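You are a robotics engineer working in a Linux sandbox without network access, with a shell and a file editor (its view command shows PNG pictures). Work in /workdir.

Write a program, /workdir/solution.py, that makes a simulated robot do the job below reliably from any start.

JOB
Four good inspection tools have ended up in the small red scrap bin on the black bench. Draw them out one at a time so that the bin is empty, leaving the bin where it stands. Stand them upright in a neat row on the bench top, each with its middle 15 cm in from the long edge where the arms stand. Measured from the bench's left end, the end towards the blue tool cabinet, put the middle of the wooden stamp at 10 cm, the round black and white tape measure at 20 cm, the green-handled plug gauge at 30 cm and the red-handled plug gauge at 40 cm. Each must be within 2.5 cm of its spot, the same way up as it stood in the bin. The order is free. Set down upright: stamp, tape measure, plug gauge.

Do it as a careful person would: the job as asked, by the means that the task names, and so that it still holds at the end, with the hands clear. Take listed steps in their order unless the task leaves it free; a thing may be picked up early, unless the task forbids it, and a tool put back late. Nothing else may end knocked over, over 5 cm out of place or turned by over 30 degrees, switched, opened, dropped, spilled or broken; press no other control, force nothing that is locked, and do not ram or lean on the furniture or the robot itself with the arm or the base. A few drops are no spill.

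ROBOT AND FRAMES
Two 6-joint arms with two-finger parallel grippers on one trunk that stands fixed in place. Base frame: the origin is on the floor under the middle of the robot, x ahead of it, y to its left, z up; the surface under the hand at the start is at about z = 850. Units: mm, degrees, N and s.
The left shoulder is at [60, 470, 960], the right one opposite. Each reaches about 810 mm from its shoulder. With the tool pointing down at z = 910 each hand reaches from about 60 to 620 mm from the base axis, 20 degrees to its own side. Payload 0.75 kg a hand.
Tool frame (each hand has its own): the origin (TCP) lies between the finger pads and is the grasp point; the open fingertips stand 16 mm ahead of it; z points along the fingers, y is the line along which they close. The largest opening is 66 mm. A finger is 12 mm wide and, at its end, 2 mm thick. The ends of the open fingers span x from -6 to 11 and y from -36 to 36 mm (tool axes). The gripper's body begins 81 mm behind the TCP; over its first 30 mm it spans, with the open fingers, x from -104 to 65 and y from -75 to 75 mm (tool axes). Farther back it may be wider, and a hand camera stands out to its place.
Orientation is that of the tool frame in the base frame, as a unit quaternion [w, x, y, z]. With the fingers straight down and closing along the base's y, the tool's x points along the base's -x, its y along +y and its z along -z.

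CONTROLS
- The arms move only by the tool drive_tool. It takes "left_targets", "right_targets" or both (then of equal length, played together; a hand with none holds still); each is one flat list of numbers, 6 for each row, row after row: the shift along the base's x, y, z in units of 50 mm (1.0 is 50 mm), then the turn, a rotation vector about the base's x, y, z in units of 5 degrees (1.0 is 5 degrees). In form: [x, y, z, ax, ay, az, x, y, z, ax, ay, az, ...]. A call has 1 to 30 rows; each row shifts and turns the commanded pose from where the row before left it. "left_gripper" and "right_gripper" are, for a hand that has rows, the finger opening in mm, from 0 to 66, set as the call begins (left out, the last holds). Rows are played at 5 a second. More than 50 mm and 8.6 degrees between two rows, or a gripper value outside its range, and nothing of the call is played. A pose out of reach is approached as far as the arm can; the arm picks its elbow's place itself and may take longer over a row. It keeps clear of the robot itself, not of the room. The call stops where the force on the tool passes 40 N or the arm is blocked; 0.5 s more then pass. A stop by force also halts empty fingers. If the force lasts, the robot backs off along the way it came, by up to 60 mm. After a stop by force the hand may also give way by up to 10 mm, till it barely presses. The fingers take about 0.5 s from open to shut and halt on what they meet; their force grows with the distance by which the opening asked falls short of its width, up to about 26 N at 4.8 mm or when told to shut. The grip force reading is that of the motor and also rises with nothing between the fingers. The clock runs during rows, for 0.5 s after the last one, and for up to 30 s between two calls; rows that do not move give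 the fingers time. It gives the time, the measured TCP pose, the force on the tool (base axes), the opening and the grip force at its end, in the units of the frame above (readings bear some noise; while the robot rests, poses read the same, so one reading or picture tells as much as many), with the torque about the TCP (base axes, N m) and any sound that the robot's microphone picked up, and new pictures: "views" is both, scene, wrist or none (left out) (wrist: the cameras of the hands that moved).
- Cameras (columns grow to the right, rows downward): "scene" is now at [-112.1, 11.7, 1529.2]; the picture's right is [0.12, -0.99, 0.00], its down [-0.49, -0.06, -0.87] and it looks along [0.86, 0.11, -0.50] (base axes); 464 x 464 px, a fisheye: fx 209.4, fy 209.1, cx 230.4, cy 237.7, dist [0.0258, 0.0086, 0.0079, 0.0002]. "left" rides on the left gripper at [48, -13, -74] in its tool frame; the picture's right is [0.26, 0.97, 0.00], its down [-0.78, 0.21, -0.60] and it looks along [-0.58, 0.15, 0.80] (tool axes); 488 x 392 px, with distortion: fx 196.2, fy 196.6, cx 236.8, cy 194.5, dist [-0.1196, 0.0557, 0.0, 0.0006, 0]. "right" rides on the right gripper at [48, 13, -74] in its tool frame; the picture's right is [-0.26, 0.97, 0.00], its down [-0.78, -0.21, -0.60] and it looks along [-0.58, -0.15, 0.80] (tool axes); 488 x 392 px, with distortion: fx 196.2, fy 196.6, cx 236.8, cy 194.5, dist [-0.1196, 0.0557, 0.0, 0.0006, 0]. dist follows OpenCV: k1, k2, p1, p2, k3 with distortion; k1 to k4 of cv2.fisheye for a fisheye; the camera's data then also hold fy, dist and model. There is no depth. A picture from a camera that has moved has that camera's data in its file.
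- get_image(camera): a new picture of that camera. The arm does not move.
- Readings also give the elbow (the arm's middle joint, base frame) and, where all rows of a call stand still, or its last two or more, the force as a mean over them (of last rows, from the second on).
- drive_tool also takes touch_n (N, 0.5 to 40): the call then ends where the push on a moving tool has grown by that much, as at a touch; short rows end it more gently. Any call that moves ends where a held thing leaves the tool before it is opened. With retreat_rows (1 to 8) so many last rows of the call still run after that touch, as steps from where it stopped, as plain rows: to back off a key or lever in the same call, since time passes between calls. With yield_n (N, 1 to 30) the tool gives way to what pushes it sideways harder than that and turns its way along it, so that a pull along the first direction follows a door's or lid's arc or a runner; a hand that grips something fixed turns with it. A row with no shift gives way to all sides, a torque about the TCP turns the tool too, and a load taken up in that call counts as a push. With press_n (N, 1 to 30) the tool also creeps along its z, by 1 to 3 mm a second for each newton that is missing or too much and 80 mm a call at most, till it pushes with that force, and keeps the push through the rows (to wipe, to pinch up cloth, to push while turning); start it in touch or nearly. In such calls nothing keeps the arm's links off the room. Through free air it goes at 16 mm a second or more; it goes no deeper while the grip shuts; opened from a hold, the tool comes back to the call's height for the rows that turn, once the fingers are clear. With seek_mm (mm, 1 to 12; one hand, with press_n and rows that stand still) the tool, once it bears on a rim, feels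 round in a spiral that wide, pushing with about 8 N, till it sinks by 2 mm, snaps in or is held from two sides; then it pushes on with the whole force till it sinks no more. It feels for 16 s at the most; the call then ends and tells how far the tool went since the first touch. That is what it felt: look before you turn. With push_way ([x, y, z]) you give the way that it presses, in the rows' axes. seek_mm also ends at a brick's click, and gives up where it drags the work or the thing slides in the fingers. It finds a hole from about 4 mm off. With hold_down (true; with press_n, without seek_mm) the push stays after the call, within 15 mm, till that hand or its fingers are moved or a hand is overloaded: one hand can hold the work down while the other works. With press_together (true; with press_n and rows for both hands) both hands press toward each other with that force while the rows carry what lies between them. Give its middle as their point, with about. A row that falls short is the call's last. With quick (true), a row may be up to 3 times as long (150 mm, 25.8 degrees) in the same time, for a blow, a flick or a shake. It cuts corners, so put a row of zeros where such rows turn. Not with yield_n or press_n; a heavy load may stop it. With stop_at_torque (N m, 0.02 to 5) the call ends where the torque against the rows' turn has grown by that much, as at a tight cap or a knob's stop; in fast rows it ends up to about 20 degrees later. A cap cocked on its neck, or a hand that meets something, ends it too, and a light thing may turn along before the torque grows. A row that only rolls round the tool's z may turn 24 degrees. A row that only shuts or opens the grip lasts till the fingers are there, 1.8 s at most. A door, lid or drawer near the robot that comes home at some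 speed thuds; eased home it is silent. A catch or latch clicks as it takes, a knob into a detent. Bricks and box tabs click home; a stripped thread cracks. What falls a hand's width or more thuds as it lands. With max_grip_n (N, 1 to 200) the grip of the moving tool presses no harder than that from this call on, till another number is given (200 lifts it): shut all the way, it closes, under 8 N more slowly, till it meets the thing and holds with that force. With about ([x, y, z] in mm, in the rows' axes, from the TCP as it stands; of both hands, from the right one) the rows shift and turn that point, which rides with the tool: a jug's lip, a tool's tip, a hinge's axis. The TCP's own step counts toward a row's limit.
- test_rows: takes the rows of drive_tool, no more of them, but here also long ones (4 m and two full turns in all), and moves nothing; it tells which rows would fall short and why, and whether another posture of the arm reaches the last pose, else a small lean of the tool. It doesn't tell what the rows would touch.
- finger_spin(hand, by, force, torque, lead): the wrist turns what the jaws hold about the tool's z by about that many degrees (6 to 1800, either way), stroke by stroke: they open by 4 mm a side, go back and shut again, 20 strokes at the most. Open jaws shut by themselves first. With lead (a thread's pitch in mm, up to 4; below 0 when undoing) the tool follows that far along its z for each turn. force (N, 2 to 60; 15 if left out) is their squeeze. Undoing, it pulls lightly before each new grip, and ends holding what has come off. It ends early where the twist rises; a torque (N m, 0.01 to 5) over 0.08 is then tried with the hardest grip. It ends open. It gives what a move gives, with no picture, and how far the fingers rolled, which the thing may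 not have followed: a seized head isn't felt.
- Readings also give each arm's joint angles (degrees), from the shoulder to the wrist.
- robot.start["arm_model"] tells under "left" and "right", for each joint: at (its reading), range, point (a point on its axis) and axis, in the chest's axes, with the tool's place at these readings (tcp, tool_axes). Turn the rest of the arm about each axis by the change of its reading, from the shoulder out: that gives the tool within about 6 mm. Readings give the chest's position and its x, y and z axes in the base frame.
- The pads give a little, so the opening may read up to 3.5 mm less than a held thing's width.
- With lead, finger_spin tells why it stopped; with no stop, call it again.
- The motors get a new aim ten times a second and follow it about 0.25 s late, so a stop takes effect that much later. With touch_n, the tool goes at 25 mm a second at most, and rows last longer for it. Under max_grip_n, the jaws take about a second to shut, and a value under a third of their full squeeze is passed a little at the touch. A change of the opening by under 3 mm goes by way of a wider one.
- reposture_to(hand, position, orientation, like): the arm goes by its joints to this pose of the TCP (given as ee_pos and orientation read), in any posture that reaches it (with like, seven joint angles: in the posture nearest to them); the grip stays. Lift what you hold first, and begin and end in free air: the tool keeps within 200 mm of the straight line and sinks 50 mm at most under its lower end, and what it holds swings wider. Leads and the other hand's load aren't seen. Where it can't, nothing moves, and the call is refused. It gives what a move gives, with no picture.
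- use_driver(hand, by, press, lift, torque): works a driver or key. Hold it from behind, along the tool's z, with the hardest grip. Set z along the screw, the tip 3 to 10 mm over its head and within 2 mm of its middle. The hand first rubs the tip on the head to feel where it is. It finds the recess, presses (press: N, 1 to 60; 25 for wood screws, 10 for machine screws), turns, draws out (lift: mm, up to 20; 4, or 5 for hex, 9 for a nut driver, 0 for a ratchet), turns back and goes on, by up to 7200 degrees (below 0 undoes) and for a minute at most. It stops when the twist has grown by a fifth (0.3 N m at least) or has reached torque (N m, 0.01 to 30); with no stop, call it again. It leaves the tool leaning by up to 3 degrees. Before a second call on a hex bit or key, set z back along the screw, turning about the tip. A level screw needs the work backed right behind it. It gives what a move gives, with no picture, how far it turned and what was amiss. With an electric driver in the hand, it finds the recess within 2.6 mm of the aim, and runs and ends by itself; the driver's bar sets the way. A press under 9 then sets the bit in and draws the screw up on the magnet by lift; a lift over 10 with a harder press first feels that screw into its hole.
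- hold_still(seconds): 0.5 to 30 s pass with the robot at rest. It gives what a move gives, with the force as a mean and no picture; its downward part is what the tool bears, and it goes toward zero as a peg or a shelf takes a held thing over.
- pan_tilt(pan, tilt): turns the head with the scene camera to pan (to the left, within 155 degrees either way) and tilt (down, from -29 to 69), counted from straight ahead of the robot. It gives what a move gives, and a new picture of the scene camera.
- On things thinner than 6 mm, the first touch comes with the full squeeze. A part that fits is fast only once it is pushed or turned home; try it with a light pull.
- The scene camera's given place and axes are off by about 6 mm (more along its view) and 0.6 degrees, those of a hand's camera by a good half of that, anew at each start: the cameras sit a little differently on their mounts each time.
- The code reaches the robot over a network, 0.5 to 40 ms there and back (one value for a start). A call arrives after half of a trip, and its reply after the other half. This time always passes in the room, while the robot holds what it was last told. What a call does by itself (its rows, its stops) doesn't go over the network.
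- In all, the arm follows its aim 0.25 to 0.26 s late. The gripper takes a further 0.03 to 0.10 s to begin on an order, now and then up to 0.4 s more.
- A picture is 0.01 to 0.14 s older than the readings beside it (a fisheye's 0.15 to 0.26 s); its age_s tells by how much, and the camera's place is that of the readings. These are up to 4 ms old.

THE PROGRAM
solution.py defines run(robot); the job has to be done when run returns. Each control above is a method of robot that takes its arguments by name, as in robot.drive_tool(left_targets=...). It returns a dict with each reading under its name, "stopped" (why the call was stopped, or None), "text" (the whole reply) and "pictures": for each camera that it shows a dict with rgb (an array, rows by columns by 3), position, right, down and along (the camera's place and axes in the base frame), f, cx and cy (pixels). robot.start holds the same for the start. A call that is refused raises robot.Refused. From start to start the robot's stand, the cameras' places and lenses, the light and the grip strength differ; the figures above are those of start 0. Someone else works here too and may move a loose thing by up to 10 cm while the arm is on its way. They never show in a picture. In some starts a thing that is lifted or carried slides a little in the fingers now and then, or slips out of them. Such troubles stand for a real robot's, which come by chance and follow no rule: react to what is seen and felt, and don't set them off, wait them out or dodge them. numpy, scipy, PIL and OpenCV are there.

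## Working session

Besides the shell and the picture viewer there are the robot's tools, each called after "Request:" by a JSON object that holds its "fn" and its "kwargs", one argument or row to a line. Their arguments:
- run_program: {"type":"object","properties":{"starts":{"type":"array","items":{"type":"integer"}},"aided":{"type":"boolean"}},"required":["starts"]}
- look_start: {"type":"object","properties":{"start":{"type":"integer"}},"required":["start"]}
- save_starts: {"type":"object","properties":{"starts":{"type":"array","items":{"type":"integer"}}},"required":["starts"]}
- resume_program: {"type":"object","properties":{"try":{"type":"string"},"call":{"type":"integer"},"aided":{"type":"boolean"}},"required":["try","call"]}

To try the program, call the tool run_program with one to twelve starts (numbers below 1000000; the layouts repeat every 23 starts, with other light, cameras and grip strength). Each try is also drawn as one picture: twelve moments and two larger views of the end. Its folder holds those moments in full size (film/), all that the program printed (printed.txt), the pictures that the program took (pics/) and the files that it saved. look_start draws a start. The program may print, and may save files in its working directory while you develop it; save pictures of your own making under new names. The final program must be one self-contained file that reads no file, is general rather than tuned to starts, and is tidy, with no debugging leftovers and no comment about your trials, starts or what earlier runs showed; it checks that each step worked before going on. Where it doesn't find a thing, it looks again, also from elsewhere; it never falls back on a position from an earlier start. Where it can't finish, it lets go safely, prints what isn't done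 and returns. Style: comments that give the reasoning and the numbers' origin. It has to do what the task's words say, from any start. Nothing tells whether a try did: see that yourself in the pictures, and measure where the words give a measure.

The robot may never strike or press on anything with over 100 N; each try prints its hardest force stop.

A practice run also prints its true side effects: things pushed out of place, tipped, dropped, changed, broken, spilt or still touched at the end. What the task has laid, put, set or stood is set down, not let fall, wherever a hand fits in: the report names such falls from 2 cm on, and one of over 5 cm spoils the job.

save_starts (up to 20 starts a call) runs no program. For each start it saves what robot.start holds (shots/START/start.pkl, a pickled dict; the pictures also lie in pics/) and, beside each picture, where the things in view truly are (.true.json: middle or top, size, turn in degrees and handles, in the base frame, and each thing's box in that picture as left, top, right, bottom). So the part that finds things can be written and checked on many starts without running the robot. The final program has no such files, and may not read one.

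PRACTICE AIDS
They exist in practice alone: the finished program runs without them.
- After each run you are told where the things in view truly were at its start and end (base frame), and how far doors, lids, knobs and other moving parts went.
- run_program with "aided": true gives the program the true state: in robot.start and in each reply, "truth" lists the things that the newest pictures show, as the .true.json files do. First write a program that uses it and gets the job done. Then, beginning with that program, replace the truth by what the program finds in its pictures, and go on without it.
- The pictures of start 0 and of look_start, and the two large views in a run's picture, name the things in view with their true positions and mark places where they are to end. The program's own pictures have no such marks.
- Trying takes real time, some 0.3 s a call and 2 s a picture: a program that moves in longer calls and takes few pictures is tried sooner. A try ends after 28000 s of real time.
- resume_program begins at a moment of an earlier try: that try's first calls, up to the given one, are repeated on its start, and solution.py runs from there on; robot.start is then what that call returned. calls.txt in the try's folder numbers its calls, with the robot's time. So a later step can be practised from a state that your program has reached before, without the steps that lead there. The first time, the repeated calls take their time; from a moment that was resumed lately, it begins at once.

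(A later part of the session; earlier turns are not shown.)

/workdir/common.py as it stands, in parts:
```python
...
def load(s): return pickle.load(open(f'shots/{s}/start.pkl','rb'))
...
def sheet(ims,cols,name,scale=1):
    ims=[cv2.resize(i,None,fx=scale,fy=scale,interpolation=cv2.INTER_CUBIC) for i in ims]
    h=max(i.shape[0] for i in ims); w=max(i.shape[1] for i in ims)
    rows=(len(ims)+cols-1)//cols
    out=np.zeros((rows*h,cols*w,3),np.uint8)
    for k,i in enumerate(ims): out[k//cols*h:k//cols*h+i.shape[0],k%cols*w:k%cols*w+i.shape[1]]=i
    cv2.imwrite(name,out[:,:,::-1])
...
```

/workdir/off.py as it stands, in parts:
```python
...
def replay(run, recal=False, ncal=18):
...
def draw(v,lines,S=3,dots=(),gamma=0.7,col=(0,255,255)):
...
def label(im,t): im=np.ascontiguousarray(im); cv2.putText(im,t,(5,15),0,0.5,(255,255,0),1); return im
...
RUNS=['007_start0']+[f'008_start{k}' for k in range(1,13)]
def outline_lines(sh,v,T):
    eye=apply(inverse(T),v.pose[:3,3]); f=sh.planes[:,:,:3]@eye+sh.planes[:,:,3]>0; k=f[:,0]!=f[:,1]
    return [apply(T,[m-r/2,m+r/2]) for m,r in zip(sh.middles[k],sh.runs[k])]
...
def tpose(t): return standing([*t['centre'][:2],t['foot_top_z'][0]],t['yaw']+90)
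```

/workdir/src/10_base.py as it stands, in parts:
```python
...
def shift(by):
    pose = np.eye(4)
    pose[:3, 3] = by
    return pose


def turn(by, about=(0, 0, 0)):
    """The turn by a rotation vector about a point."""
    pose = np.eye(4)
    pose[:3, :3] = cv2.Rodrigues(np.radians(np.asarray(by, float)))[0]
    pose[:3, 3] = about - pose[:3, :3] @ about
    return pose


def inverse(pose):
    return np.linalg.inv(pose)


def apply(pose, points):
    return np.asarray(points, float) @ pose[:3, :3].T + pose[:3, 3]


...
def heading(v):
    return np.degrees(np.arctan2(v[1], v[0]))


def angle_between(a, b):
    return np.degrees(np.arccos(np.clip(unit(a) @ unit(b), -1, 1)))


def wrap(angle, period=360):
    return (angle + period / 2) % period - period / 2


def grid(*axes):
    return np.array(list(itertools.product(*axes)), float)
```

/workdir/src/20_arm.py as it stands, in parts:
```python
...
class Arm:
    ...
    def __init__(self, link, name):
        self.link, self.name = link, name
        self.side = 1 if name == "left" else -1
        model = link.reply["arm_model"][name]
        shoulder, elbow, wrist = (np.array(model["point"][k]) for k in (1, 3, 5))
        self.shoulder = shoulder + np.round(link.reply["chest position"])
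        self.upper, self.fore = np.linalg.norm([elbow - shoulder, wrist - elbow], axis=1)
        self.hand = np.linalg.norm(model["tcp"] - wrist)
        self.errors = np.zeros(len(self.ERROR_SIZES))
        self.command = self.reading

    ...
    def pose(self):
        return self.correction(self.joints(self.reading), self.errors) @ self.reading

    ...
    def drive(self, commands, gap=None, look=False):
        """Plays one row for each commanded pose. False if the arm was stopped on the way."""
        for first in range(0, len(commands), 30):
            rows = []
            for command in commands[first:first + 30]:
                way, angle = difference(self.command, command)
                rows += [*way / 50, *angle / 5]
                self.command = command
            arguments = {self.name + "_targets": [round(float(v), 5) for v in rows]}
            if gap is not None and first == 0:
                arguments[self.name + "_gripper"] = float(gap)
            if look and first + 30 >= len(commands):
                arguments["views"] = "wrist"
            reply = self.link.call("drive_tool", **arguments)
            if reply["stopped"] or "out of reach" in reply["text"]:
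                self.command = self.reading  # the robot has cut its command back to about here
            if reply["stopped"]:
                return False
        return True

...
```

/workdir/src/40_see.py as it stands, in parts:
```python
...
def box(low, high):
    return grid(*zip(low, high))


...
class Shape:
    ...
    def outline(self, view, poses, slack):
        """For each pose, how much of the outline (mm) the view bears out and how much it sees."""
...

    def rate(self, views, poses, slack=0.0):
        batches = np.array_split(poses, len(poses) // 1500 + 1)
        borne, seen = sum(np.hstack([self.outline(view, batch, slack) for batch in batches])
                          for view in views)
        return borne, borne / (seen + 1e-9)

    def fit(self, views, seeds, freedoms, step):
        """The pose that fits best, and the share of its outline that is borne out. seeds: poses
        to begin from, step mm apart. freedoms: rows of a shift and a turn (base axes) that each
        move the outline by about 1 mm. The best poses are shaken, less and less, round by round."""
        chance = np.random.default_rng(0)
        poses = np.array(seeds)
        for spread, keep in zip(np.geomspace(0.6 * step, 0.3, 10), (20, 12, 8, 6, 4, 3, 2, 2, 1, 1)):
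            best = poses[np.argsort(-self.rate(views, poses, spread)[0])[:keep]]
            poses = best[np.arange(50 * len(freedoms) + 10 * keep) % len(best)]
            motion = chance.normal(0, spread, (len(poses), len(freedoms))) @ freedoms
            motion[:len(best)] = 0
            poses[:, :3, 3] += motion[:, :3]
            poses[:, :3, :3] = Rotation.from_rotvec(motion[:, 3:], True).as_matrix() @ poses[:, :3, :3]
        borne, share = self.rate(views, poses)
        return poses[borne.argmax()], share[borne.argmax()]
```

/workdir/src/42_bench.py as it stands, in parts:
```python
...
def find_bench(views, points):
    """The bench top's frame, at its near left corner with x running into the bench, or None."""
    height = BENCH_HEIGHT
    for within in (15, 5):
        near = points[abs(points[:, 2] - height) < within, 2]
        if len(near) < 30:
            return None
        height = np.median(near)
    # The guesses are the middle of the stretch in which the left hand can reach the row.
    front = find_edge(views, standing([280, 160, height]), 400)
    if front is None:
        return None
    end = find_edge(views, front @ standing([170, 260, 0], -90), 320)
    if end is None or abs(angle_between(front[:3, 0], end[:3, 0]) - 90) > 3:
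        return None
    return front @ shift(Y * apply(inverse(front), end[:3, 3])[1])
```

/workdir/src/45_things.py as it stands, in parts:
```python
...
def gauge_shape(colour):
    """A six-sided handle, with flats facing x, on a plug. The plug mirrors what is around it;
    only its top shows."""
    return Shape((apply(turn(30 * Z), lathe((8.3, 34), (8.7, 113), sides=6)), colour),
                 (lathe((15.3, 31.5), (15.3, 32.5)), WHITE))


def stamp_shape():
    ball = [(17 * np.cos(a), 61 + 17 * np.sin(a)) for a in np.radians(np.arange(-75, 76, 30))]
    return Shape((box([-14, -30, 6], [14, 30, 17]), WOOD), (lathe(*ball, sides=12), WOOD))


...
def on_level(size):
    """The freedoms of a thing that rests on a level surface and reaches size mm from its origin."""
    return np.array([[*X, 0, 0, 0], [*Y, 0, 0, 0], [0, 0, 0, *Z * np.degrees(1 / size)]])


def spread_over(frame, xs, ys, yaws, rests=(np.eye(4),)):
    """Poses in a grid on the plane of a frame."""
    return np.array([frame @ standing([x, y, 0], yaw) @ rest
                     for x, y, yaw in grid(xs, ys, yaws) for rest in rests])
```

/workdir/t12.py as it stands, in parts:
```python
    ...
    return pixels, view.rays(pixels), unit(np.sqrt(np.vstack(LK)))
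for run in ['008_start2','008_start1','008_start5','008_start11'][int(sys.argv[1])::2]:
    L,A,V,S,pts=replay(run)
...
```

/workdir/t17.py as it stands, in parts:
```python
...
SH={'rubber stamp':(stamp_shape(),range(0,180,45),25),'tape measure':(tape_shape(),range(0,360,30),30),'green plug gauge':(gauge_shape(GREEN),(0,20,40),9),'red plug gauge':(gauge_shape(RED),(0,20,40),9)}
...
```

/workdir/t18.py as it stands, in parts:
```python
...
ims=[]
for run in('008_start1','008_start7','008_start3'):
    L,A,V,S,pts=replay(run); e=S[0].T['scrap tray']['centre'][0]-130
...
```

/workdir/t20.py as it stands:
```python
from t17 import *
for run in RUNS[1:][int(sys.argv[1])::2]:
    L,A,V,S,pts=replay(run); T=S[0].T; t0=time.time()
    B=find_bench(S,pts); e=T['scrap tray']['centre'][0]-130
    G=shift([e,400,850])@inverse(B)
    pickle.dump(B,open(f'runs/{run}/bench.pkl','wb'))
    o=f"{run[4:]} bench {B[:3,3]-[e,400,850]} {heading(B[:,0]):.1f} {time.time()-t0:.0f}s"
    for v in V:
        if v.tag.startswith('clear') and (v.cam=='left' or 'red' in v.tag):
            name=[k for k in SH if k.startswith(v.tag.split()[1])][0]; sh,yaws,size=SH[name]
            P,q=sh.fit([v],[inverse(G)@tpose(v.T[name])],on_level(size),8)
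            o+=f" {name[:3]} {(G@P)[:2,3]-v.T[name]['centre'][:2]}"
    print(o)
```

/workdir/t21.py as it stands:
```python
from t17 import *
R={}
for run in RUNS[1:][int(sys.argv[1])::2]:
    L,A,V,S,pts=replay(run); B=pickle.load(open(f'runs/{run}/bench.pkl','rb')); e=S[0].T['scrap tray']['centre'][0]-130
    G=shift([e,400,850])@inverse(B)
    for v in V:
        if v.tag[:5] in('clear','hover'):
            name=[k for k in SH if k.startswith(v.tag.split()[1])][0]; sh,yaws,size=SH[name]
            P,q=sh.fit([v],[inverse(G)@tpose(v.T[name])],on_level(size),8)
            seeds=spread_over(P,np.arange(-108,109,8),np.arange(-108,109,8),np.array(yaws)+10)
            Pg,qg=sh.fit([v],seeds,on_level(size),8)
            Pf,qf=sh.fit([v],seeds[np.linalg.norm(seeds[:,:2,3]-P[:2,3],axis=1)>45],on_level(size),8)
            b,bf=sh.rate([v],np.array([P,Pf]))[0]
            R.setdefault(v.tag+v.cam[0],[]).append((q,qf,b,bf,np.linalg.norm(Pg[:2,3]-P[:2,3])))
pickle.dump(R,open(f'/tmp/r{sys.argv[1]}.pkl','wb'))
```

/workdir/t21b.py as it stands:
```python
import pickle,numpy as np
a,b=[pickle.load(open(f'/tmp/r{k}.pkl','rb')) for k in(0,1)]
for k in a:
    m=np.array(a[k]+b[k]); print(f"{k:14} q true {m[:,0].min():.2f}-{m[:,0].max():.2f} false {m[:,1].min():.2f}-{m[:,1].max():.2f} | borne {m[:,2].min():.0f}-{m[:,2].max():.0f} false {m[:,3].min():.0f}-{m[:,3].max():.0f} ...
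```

```bash
cd /workdir && python3 - <<'E'
s=open('src/42_bench.py').read()
s=s.replace('''    return front @ shift(Y * apply(inverse(front), end[:3, 3])[1])
''','''    corner = end @ turn(90 * Z)  # the end gives the truer direction: the front edge is worn
    return corner @ shift(X * apply(inverse(corner), front[:3, 3])[0])
''')
open('src/42_bench.py','w').write(s)
s=open('src/40_see.py').read()
a=s.index("        chance = np.random")
s=s[:a]+'''        chance = np.random.default_rng(0)
        poses = np.array(seeds)
        for slack, keep, spread in ROUNDS:
            best = poses[np.argsort(-self.rate(views, poses, slack * step)[0])[:keep]]
            poses = best[np.arange(COUNT * len(freedoms) * (4 + keep)) % len(best)]
            motion = chance.normal(0, spread * step, (len(poses), len(freedoms))) @ freedoms
            motion[:len(best)] = 0
            poses[:, :3, 3] += motion[:, :3]
            poses[:, :3, :3] = Rotation.from_rotvec(motion[:, 3:], True).as_matrix() @ poses[:, :3, :3]
        borne, share = self.rate(views, poses)
        return poses[borne.argmax()], share[borne.argmax()]

COUNT=10
ROUNDS=[(.5,30,.5),(.25,20,.5),(.1,12,.5),(.05,8,.35),(0,5,.25),(0,4,.18),(0,3,.12),(0,2,.08),(0,1,.05),(0,1,.03)]

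'''
open('src/40_see.py','w').write(s)
E
(python3 t20.py 0 > /tmp/a.txt 2>&1 & python3 t20.py 1 > /tmp/b.txt 2>&1; wait); cat /tmp/a.txt /tmp/b.txt
time (python3 t21.py 0 & python3 t21.py 1; wait); python3 t21b.py | grep tape
cat > t22.py <<'E'
from t17 import *
def in_hand(hand,pose,size):
    x,y,z=hand[:3,:3].T
    seeds=[shift(x*a+z*b)@turn(y*c,hand[:3,3])@pose for a,b,c in grid(range(-18,19,6),range(-18,43,6),range(-40,41,10))]
    lever=pose[:3,3]-hand[:3,3]
    fr=np.array([[*x,0,0,0],[*z,0,0,0],[*y*.3,0,0,0],[*np.cross(y,lever)/40,*np.degrees(y/40)],[0,0,0,*np.degrees(pose[:3,2]/size)]])
    return seeds,fr
R={}
for run in RUNS[1:][int(sys.argv[1])::2]:
    L,A,V,S,pts=replay(run); B=pickle.load(open(f'runs/{run}/bench.pkl','rb')); e=S[0].T['scrap tray']['centre'][0]-130
    G=shift([e,400,850])@inverse(B)
    for v in V:
        k=v.tag.split()
        if k and k[0] in('lift','up','over'):
            name=[n for n in SH if n.startswith(k[1])][0]; sh,yaws,size=SH[name]; t=v.T[name]; H={'r':78 if name[1]=='u' else 115,'t':67,'g':115}[name[0]]
            if k[0]=='lift':
                P=inverse(G)@tpose(t); held=inverse(v.hand)@P; held[1,3]=0
            P,q=sh.fit([v],*in_hand(v.hand,v.hand@held,size),6)
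            R.setdefault(v.tag+v.cam[0],[]).append((q,*(apply(G@P,Z*H/2)-t['centre']),angle_between(P[:3,2],Z)-t['tilt']))
pickle.dump(R,open(f'/tmp/r{sys.argv[1]}.pkl','wb'))
E
(python3 t22.py 0 & python3 t22.py 1; wait); python3 - <<'E'
import pickle,numpy as np
np.set_printoptions(precision=1,suppress=True)
a,b=[pickle.load(open(f'/tmp/r{k}.pkl','rb')) for k in(0,1)]
for k in a:
    m=np.array(a[k]+b[k]); print(f"{k:12} q {m[:,0].min():.2f}-{m[:,0].max():.2f} mean {m[:,1:].mean(0)} max {abs(m[:,1:]).max(0)}")
E
```

```text
start1 bench [ 4.6  2.  -1.6] -0.7 3s gre [0.7 0.3] red [ 1.6 -0.7] rub [1.5 0.3] tap [ 0.7 -1.2]
start3 bench [ 2.2  2.  -2.3] 0.4 2s gre [-2.3 -0.3] red [-0.9 -1. ] rub [-2.  -0.3] tap [-1.9 -1.4]
start5 bench [4.9 2.6 2.4] 0.7 3s gre [-2.1 -0.5] red [-1.4  1. ] rub [-1.5  0.3] tap [-3.  -1.7]
start7 bench [ 9.   1.8 -1. ] -0.7 2s gre [-0.3 -0.3] red [-1. -1.] rub [-1.9  1.7] tap [-2.  -0.7]
start9 bench [3.3 1.8 0.3] 0.5 2s gre [-2.6 -0.6] red [-3.2 -1.1] rub [-2.1  0.3] tap [-3.4 -0.8]
start11 bench [ 7.3  1.6 -0. ] 0.0 3s gre [-3.3  0.1] red [-2.3 -1.8] rub [-3.5 -0.2] tap [-3.3 -1.7]
start2 bench [5.3 4.3 1.1] 0.8 3s gre [-3.5 -0.4] red [-2.8  1.2] rub [-3.4  0.6] tap [-3.  -0.9]
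start4 bench [ 2.2 -0.8 -2.3] 0.4 2s gre [-2.9  1.2] red [-3.   1.2] rub [-1.8  1.1] tap [-3.1  0. ]
start6 bench [ 5.6 -0.2 -1.1] 0.2 2s gre [-4.7  1.9] red [-4.2  1.6] rub [-5.   2.3] tap [-4.1  0.9]
start8 bench [11.9 -3.1  0.4] -1.0 2s gre [-3.5 -1.2] red [-3.2  0.1] rub [-3.5 -1.2] tap [-4.4 -3. ]
start10 bench [ 3.3  1.7 -1.8] 0.5 3s gre [-4.2 -0. ] red [-4.1  0.8] rub [-4.6  1.2] tap [-3.8 -0.1]
start12 bench [ 1.6 -1.1 -2.6] -0.5 2s gre [-1.8  1.5] red [-2.1  1. ] rub [-2.2  3.2] tap [-2.6  1.8]
hover taper    q true 0.45-0.57 false 0.19-0.39 | borne 221-288 false 67-186 ratio 0.73 | global miss [0. 0. 0.]
clear taper    q true 0.45-0.57 false 0.12-0.38 | borne 219-277 false 64-187 ratio 0.76 | global miss [0. 0. 0.]
hover tapel    q true 0.37-0.56 false 0.22-0.34 | borne 170-276 false 111-176 ratio 0.84 | global miss [0. 0. 0.]
clear tapel    q true 0.44-0.55 false 0.19-0.30 | borne 218-270 false 100-150 ratio 0.65 | global miss [0. 0. 0.]
lift greenr  q 0.45-0.66 mean [-0.2  1.2 -4.3  1.4] max [ 3.3  5.2 15.3  4.8]
up greenr    q 0.46-0.66 mean [-0.5  0.7 -2.1  1.7] max [ 3.9  2.9 10.6  5.9]
over greenr  q 0.31-0.59 mean [  1.1   3.1 -10.6   4.4] max [ 7.5  8.3 32.6 13.3]
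lift greenl  q 0.26-0.46 mean [  1.5  -7.7 -22.7   8.8] max [ 9.7 18.6 46.2 28.9]
over greenl  q 0.27-0.53 mean [ 0.4 -1.9 -8.   4.1] max [14.4 10.6 42.9 12.2]
lift redr    q 0.44-0.59 mean [-0.4  0.8 -3.   2.3] max [3.7 3.3 4.7 7.9]
up redr      q 0.48-0.63 mean [-1.5  0.  -1.6  1.5] max [5.1 3.3 5.  3.6]
over redr    q 0.32-0.56 mean [ -0.1   2.6 -10.1   3. ] max [ 5.3  9.2 36.2  9.4]
lift rubber  q 0.29-0.43 mean [ 14.4  11.6 -32.8  17.2] max [28.  21.7 55.5 30.3]
up rubber    q 0.39-0.50 mean [-4.1 -9.  -9.3 16.5] max [ 7.5 11.4 19.2 20. ]
over rubber  q 0.37-0.45 mean [-5.2 -8.2 -8.4 18.3] max [ 8.6 10.6 23.2 20.7]
lift rubbel  q 0.34-0.42 mean [-4.1  9.1 -8.1 20.6] max [ 9.7 12.5 14.3 27.1]
over rubbel  q 0.32-0.43 mean [-4.8  8.1 -9.8 23.6] max [ 8.8 14.3 39.3 29.9]
lift taper   q 0.19-0.29 mean [-3.3 -1.  -8.8  3.6] max [11.3  8.1 64.  35.2]
up taper     q 0.25-0.34 mean [-2.6 -1.2 -3.2 -1. ] max [ 6.6  5.8 40.8  3.8]
over taper   q 0.20-0.36 mean [-3.1  0.1 -8.4  4.2] max [ 8.8 13.6 54.5 24. ]
lift tapel   q 0.17-0.32 mean [-5.8  2.7 -1.7 33.1] max [ 8.5  8.4 37.6 62.7]
over tapel   q 0.23-0.34 mean [-4.7  2.3  1.8 18.1] max [ 7.5  5.1  4.1 42.7]
real	4m9.731s
user	8m3.530s
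sys	0m8.119s
```

```bash
cd /workdir && cat > t23.py <<'E'
from t17 import *
ims=[]
for run in ('008_start5','008_start3'):
    L,A,V,S,pts=replay(run); B=pickle.load(open(f'runs/{run}/bench.pkl','rb')); e=S[0].T['scrap tray']['centre'][0]-130
    G=shift([e+3,400,850])@inverse(B)
    for v in V:
        k=v.tag.split()
        if k and k[0] in('lift','over') and k[1]!='red' and (run[-1]=='5' or k[1]=='green'):
            name=[n for n in SH if n.startswith(k[1])][0]; sh,yaws,size=SH[name]; t=v.T[name]
            if k[0]=='lift':
                P=inverse(G)@tpose(t); held=inverse(v.hand)@P
            ims.append(label(draw(v,outline_lines(sh,v,v.hand@held),2)[20:560,330:650],f"{v.tag} {v.cam} tilt {t['tilt']}"))
sheet(ims,6,'v/a.png',0.85)
E
python3 t23.py
```

```text
(no output)
```

View /workdir/v/a.png

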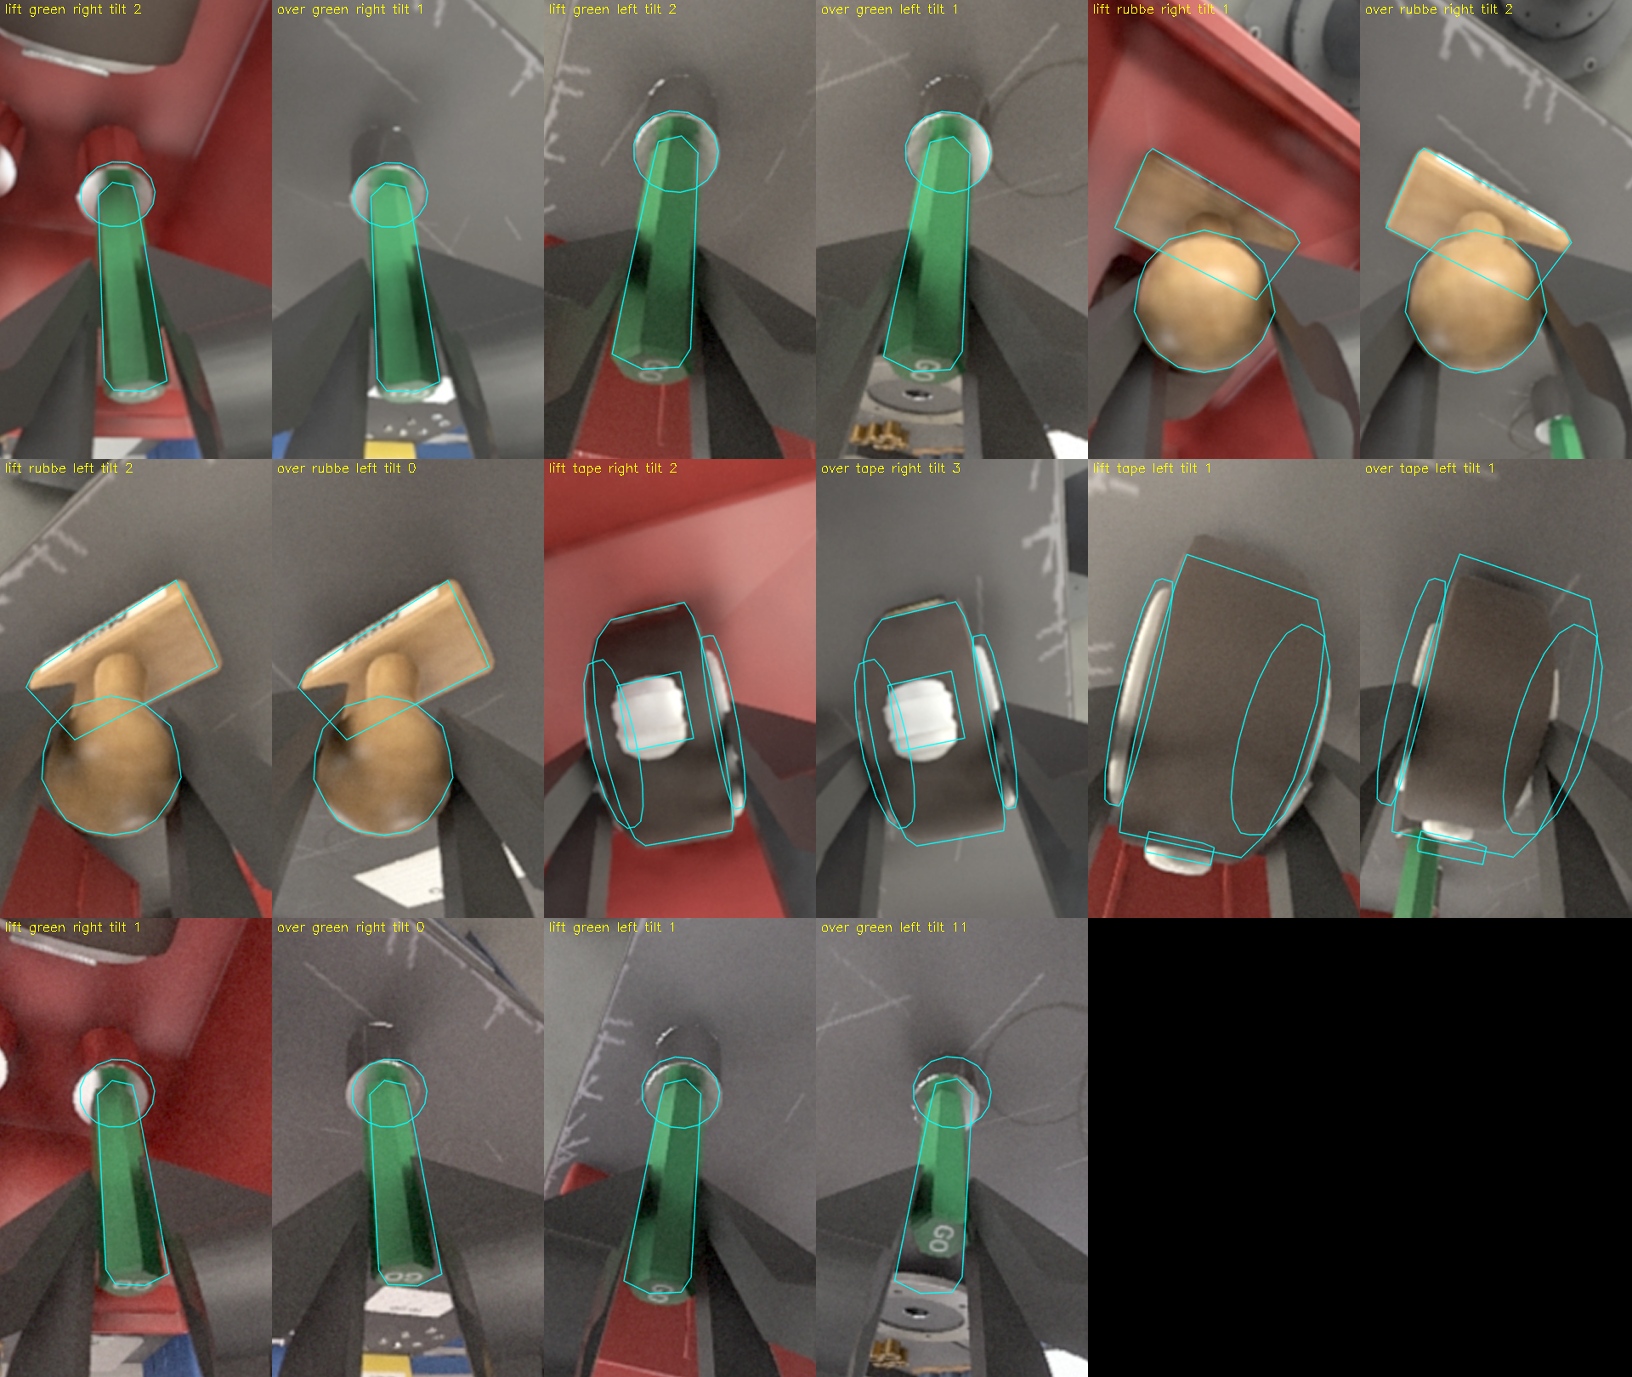

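```bash
cd /workdir && python3 - <<'E'
s=open('src/40_see.py').read()
a=s.index("    def rate(")
s=s[:a]+'''    def rate(self, views, poses, slack=0.0):
        batches = np.array_split(poses, len(poses) // 1000 + 1)
        return sum(np.hstack([self.outline(view, batch, slack) for batch in batches])
                   for view in views)

    def fit(self, views, seeds, freedoms, step, doubt=lambda poses: 0):
        """The pose that fits best, and the share of its outline that is borne out.
        seeds: poses to begin from, step mm apart. freedoms: rows of a shift and a turn (base axes)
        that each move the outline by about 1 mm. doubt: what speaks against poses, in mm of outline."""
        chance = np.random.default_rng(0)
        poses = np.array(seeds)
        # Round by round, fewer of the best poses are kept and they are shaken less.
        for slack, keep, spread in zip((0.5, 0.25, 0.1, 0.05, 0, 0, 0, 0, 0, 0, 0),
                                       (30, 20, 12, 8, 5, 4, 3, 2, 1, 1, 1),
                                       (0.5, 0.5, 0.5, 0.35, 0.25, 0.18, 0.12, 0.08, 0.05, 0.03, 0)):
            borne, seen = self.rate(views, poses, slack * step)
            best = np.argsort(0.2 * seen - borne + doubt(poses))[:keep]  # chance bears out a fifth
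            poses = poses[np.resize(best, 10 * len(freedoms) * (4 + keep))]
            motion = chance.normal(0, spread * step, (len(poses), len(freedoms))) @ freedoms
            motion[:len(best)] = 0
            poses[:, :3, 3] += motion[:, :3]
            poses[:, :3, :3] = Rotation.from_rotvec(motion[:, 3:], True).as_matrix() @ poses[:, :3, :3]
        return poses[0], borne[best[0]] / max(seen[best[0]], 150)


'''
open('src/40_see.py','w').write(s)
s=open('src/45_things.py').read()
s=s.replace("(8.7, 113)","(8.7, 114.5)").replace("box([-14, -30, 6], [14, 30, 17])","box([-14.5, -30.5, 5], [14.5, 30.5, 17])")
open('src/45_things.py','w').write(s)
s=open('t22.py').read()
s=s.replace("G=shift([e,400,850])","G=shift([e+3,400,850])")
s=s.replace("            P,q=sh.fit([v],*in_hand(v.hand,v.hand@held,size),6)","""            v.layers[...,3]=1; P0=v.hand@held
            marks=np.array([[0,0,0,1],[0,0,H,1],[0,size,0,1]]).T
            P,q=sh.fit([v],*in_hand(v.hand,P0,size),6,lambda ps:float(sys.argv[2])*np.linalg.norm((ps-P0)@marks,axis=1).mean(axis=1))""")
s=s.replace("range(-18,19,6),range(-18,43,6),range(-40,41,10)","range(-18,19,6),range(-12,37,6),range(-30,31,10)")
open('t22.py','w').write(s)
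E
cat > t22b.py <<'E'
import pickle,numpy as np
np.set_printoptions(precision=1,suppress=True)
a,b=[pickle.load(open(f'/tmp/r{k}.pkl','rb')) for k in(0,1)]
for k in a:
    m=np.array(a[k]+b[k]); print(f"{k:12} q {m[:,0].min():.2f}-{m[:,0].max():.2f} mean {m[:,1:].mean(0)} max {abs(m[:,1:]).max(0)}")
E
(python3 t22.py 0 0.7 & python3 t22.py 1 0.7; wait); python3 t22b.py
```

```text
lift greenr  q 0.45-0.57 mean [ 3.   1.1 -4.5  1.2] max [8.8 3.  6.2 5.1]
up greenr    q 0.45-0.60 mean [ 3.4  0.9 -2.5  2.5] max [7.6 3.4 5.8 6.5]
over greenr  q 0.41-0.54 mean [ 3.1  2.4 -5.4  1.4] max [ 8.4  5.4 10.8  3.4]
lift greenl  q 0.30-0.44 mean [ 1.  -2.7 -2.6  2.9] max [4.7 4.9 4.3 5.7]
over greenl  q 0.39-0.50 mean [ 1.3 -1.  -2.   0.7] max [5.2 3.6 6.3 3. ]
lift redr    q 0.51-0.57 mean [ 2.5  0.6 -3.4  0.7] max [7.7 3.  5.2 4.8]
up redr      q 0.51-0.61 mean [ 2.   0.1 -1.2  1.5] max [6.5 2.7 6.5 6.5]
over redr    q 0.47-0.55 mean [ 2.5  1.9 -4.7  1. ] max [6.3 6.3 8.9 4.5]
lift rubber  q 0.27-0.40 mean [ 2.   0.3 -2.1 -1. ] max [5.9 3.7 3.1 2.7]
up rubber    q 0.29-0.44 mean [ 4.8 -0.6 -6.8  2.9] max [13.6 10.5 12.6 19.3]
over rubber  q 0.33-0.44 mean [ 4.1 -0.5 -6.7  2.7] max [ 8.9  9.3 11.3 18.7]
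lift rubbel  q 0.31-0.39 mean [ 1.9  0.2 -3.   3.6] max [ 9.8  8.6 11.5 18.4]
over rubbel  q 0.29-0.41 mean [ 1.4  1.3 -4.5  6.7] max [10.   9.9 12.1 21.7]
lift taper   q 0.17-0.26 mean [ 0.2 -2.   0.8 -1.1] max [5.6 4.4 2.9 1.8]
up taper     q 0.21-0.30 mean [ 0.5 -1.9  0.9 -1.5] max [6.9 4.2 2.7 2.2]
over taper   q 0.20-0.30 mean [ 0.2 -1.   0.4  0.9] max [4.1 3.4 4.  2.9]
lift tapel   q 0.21-0.29 mean [-1.   0.8  1.9  6.2] max [ 3.6  2.7  4.6 43.3]
over tapel   q 0.20-0.31 mean [-0.6  1.4  2.1  1.7] max [4.  4.6 3.8 4.7]
```

```bash
cd /workdir && cat > t24.py <<'E'
from t17 import *
R={};D={}
for run in RUNS[1:]:
    L,A,V,S,pts=replay(run); B=pickle.load(open(f'runs/{run}/bench.pkl','rb')); e=S[0].T['scrap tray']['centre'][0]-130
    G=shift([e+3,400,850])@inverse(B)
    for v in V:
        if v.tag[:7] in('hover g','hover r','at gree','at red') and 'rubbe' not in v.tag:
            name=[k for k in SH if k.startswith(v.tag.split()[1])][0]; sh,yaws,size=SH[name]
            P0=inverse(G)@tpose(v.T[name])
            P,q=sh.fit([v],spread_over(P0,[-6,0,6],[-6,0,6],(5,25,45)),on_level(size),6)
            R.setdefault(v.tag+v.cam[0],[]).append(round(wrap(heading(P[:,0])-heading(P0[:,0]),60)))
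    idx=[v.i for v in V if v.tag[:5]=='hover']
    for v in V:
        if v.tag[:5]=='hover':
            p0=np.array(L[v.i-1][2][v.cam+'_ee_pos']); n,kw,r=L[v.i+1]
            c=np.reshape(kw[v.cam+'_targets'],(-1,6))[:,:3].sum(0)*50
            D.setdefault(v.tag+v.cam[0],[]).append(r[v.cam+'_ee_pos']-p0-c)
for k in R: print(k,R[k])
for k in D: print(k,np.min(D[k],0),np.max(D[k],0))
print(L[0][2]['arm_model']['left']['range'])
E
python3 t24.py
```

```text
hover greenr [28, -14, -16, -22, -21, -16, -18, -23, -16, -21, -16, -23]
at greenr [-21, -14, -17, -22, -15, -13, -17, 29, -24, -14, -19, -22]
hover greenl [-24, -26, 30, -25, 27, -13, 26, 26, 30, -23, -27, -28]
at greenl [-25, 29, -29, 28, 27, 24, 25, -16, -26, 29, -26, -25]
hover redr [-29, -28, -15, -16, -20, 30, 20, -25, -16, -14, -20, -27]
at redr [-21, -28, -6, 17, -8, -6, 21, -25, 16, -6, 12, 2]
hover greenr [-2.  -0.2 -1.1] [1.2 1.7 2.3]
hover greenl [-1.5 -0.7 -0.7] [0.3 0.8 1.8]
hover redr [-2.3 -1.1 -1.3] [1.4 1.  2.3]
hover rubber [-2.  -0.9 -0.9] [0.6 1.4 2.2]
hover rubbel [-1.5 -1.2 -1.4] [0.4 1.2 4.9]
hover taper [-0.8 -0.1 -1.2] [0.3 1.4 1.7]
hover tapel [-2.8 -2.6 -2.1] [1.6 1.5 7.8]
[[-175.0, 175.0], [-104.0, 70.0], [0.0, 0.0], [2.0, 178.0], [-175.0, 175.0], [-105.0, 126.0], [-175.0, 175.0]]
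```

```bash
cd /workdir && sed -i 's/lathe((8.3, 34), (8.7, 114.5), sides=6)/lathe((9.5, 34), (9.5, 114.5), sides=6)/' src/45_things.py && python3 t24.py | head -6; sed -i 's/lathe((9.5, 34), (9.5, 114.5), sides=6)/lathe((10, 34), (10, 114.5), sides=6)/' src/45_things.py && python3 t24.py | head -6
```

```text
hover greenr [-19, 1, -14, 0, -12, -14, 2, -17, -14, -13, -16, -14]
at greenr [-19, 8, -4, -4, -3, -13, -16, 11, -17, -17, -4, 5]
hover greenl [-23, 21, 13, 18, 21, 24, 15, -25, 22, 16, 25, 22]
at greenl [-10, 23, 21, 4, 22, 7, 6, 3, 22, 17, 20, 16]
hover redr [-18, -13, -16, -18, -13, -16, -17, -11, -21, -15, -17, -18]
at redr [-19, -22, 9, -11, -8, -10, -8, -23, -9, -6, -6, -7]
hover greenr [0, -1, -3, -4, 3, 6, 4, -3, -2, 7, -3, -1]
at greenr [-2, -1, -4, 9, -3, -12, 2, -3, 1, -1, -17, 5]
hover greenl [5, 20, 14, 18, 18, 3, 18, 18, 20, 15, 19, 10]
at greenl [11, 5, 7, 5, -8, 5, 22, 6, 23, 16, 7, 16]
hover redr [-20, -5, -3, -17, -13, -14, -15, -18, -17, -1, -5, -12]
at redr [-20, 11, 12, -7, -10, 11, -4, -20, -2, -6, 29, -7]
```

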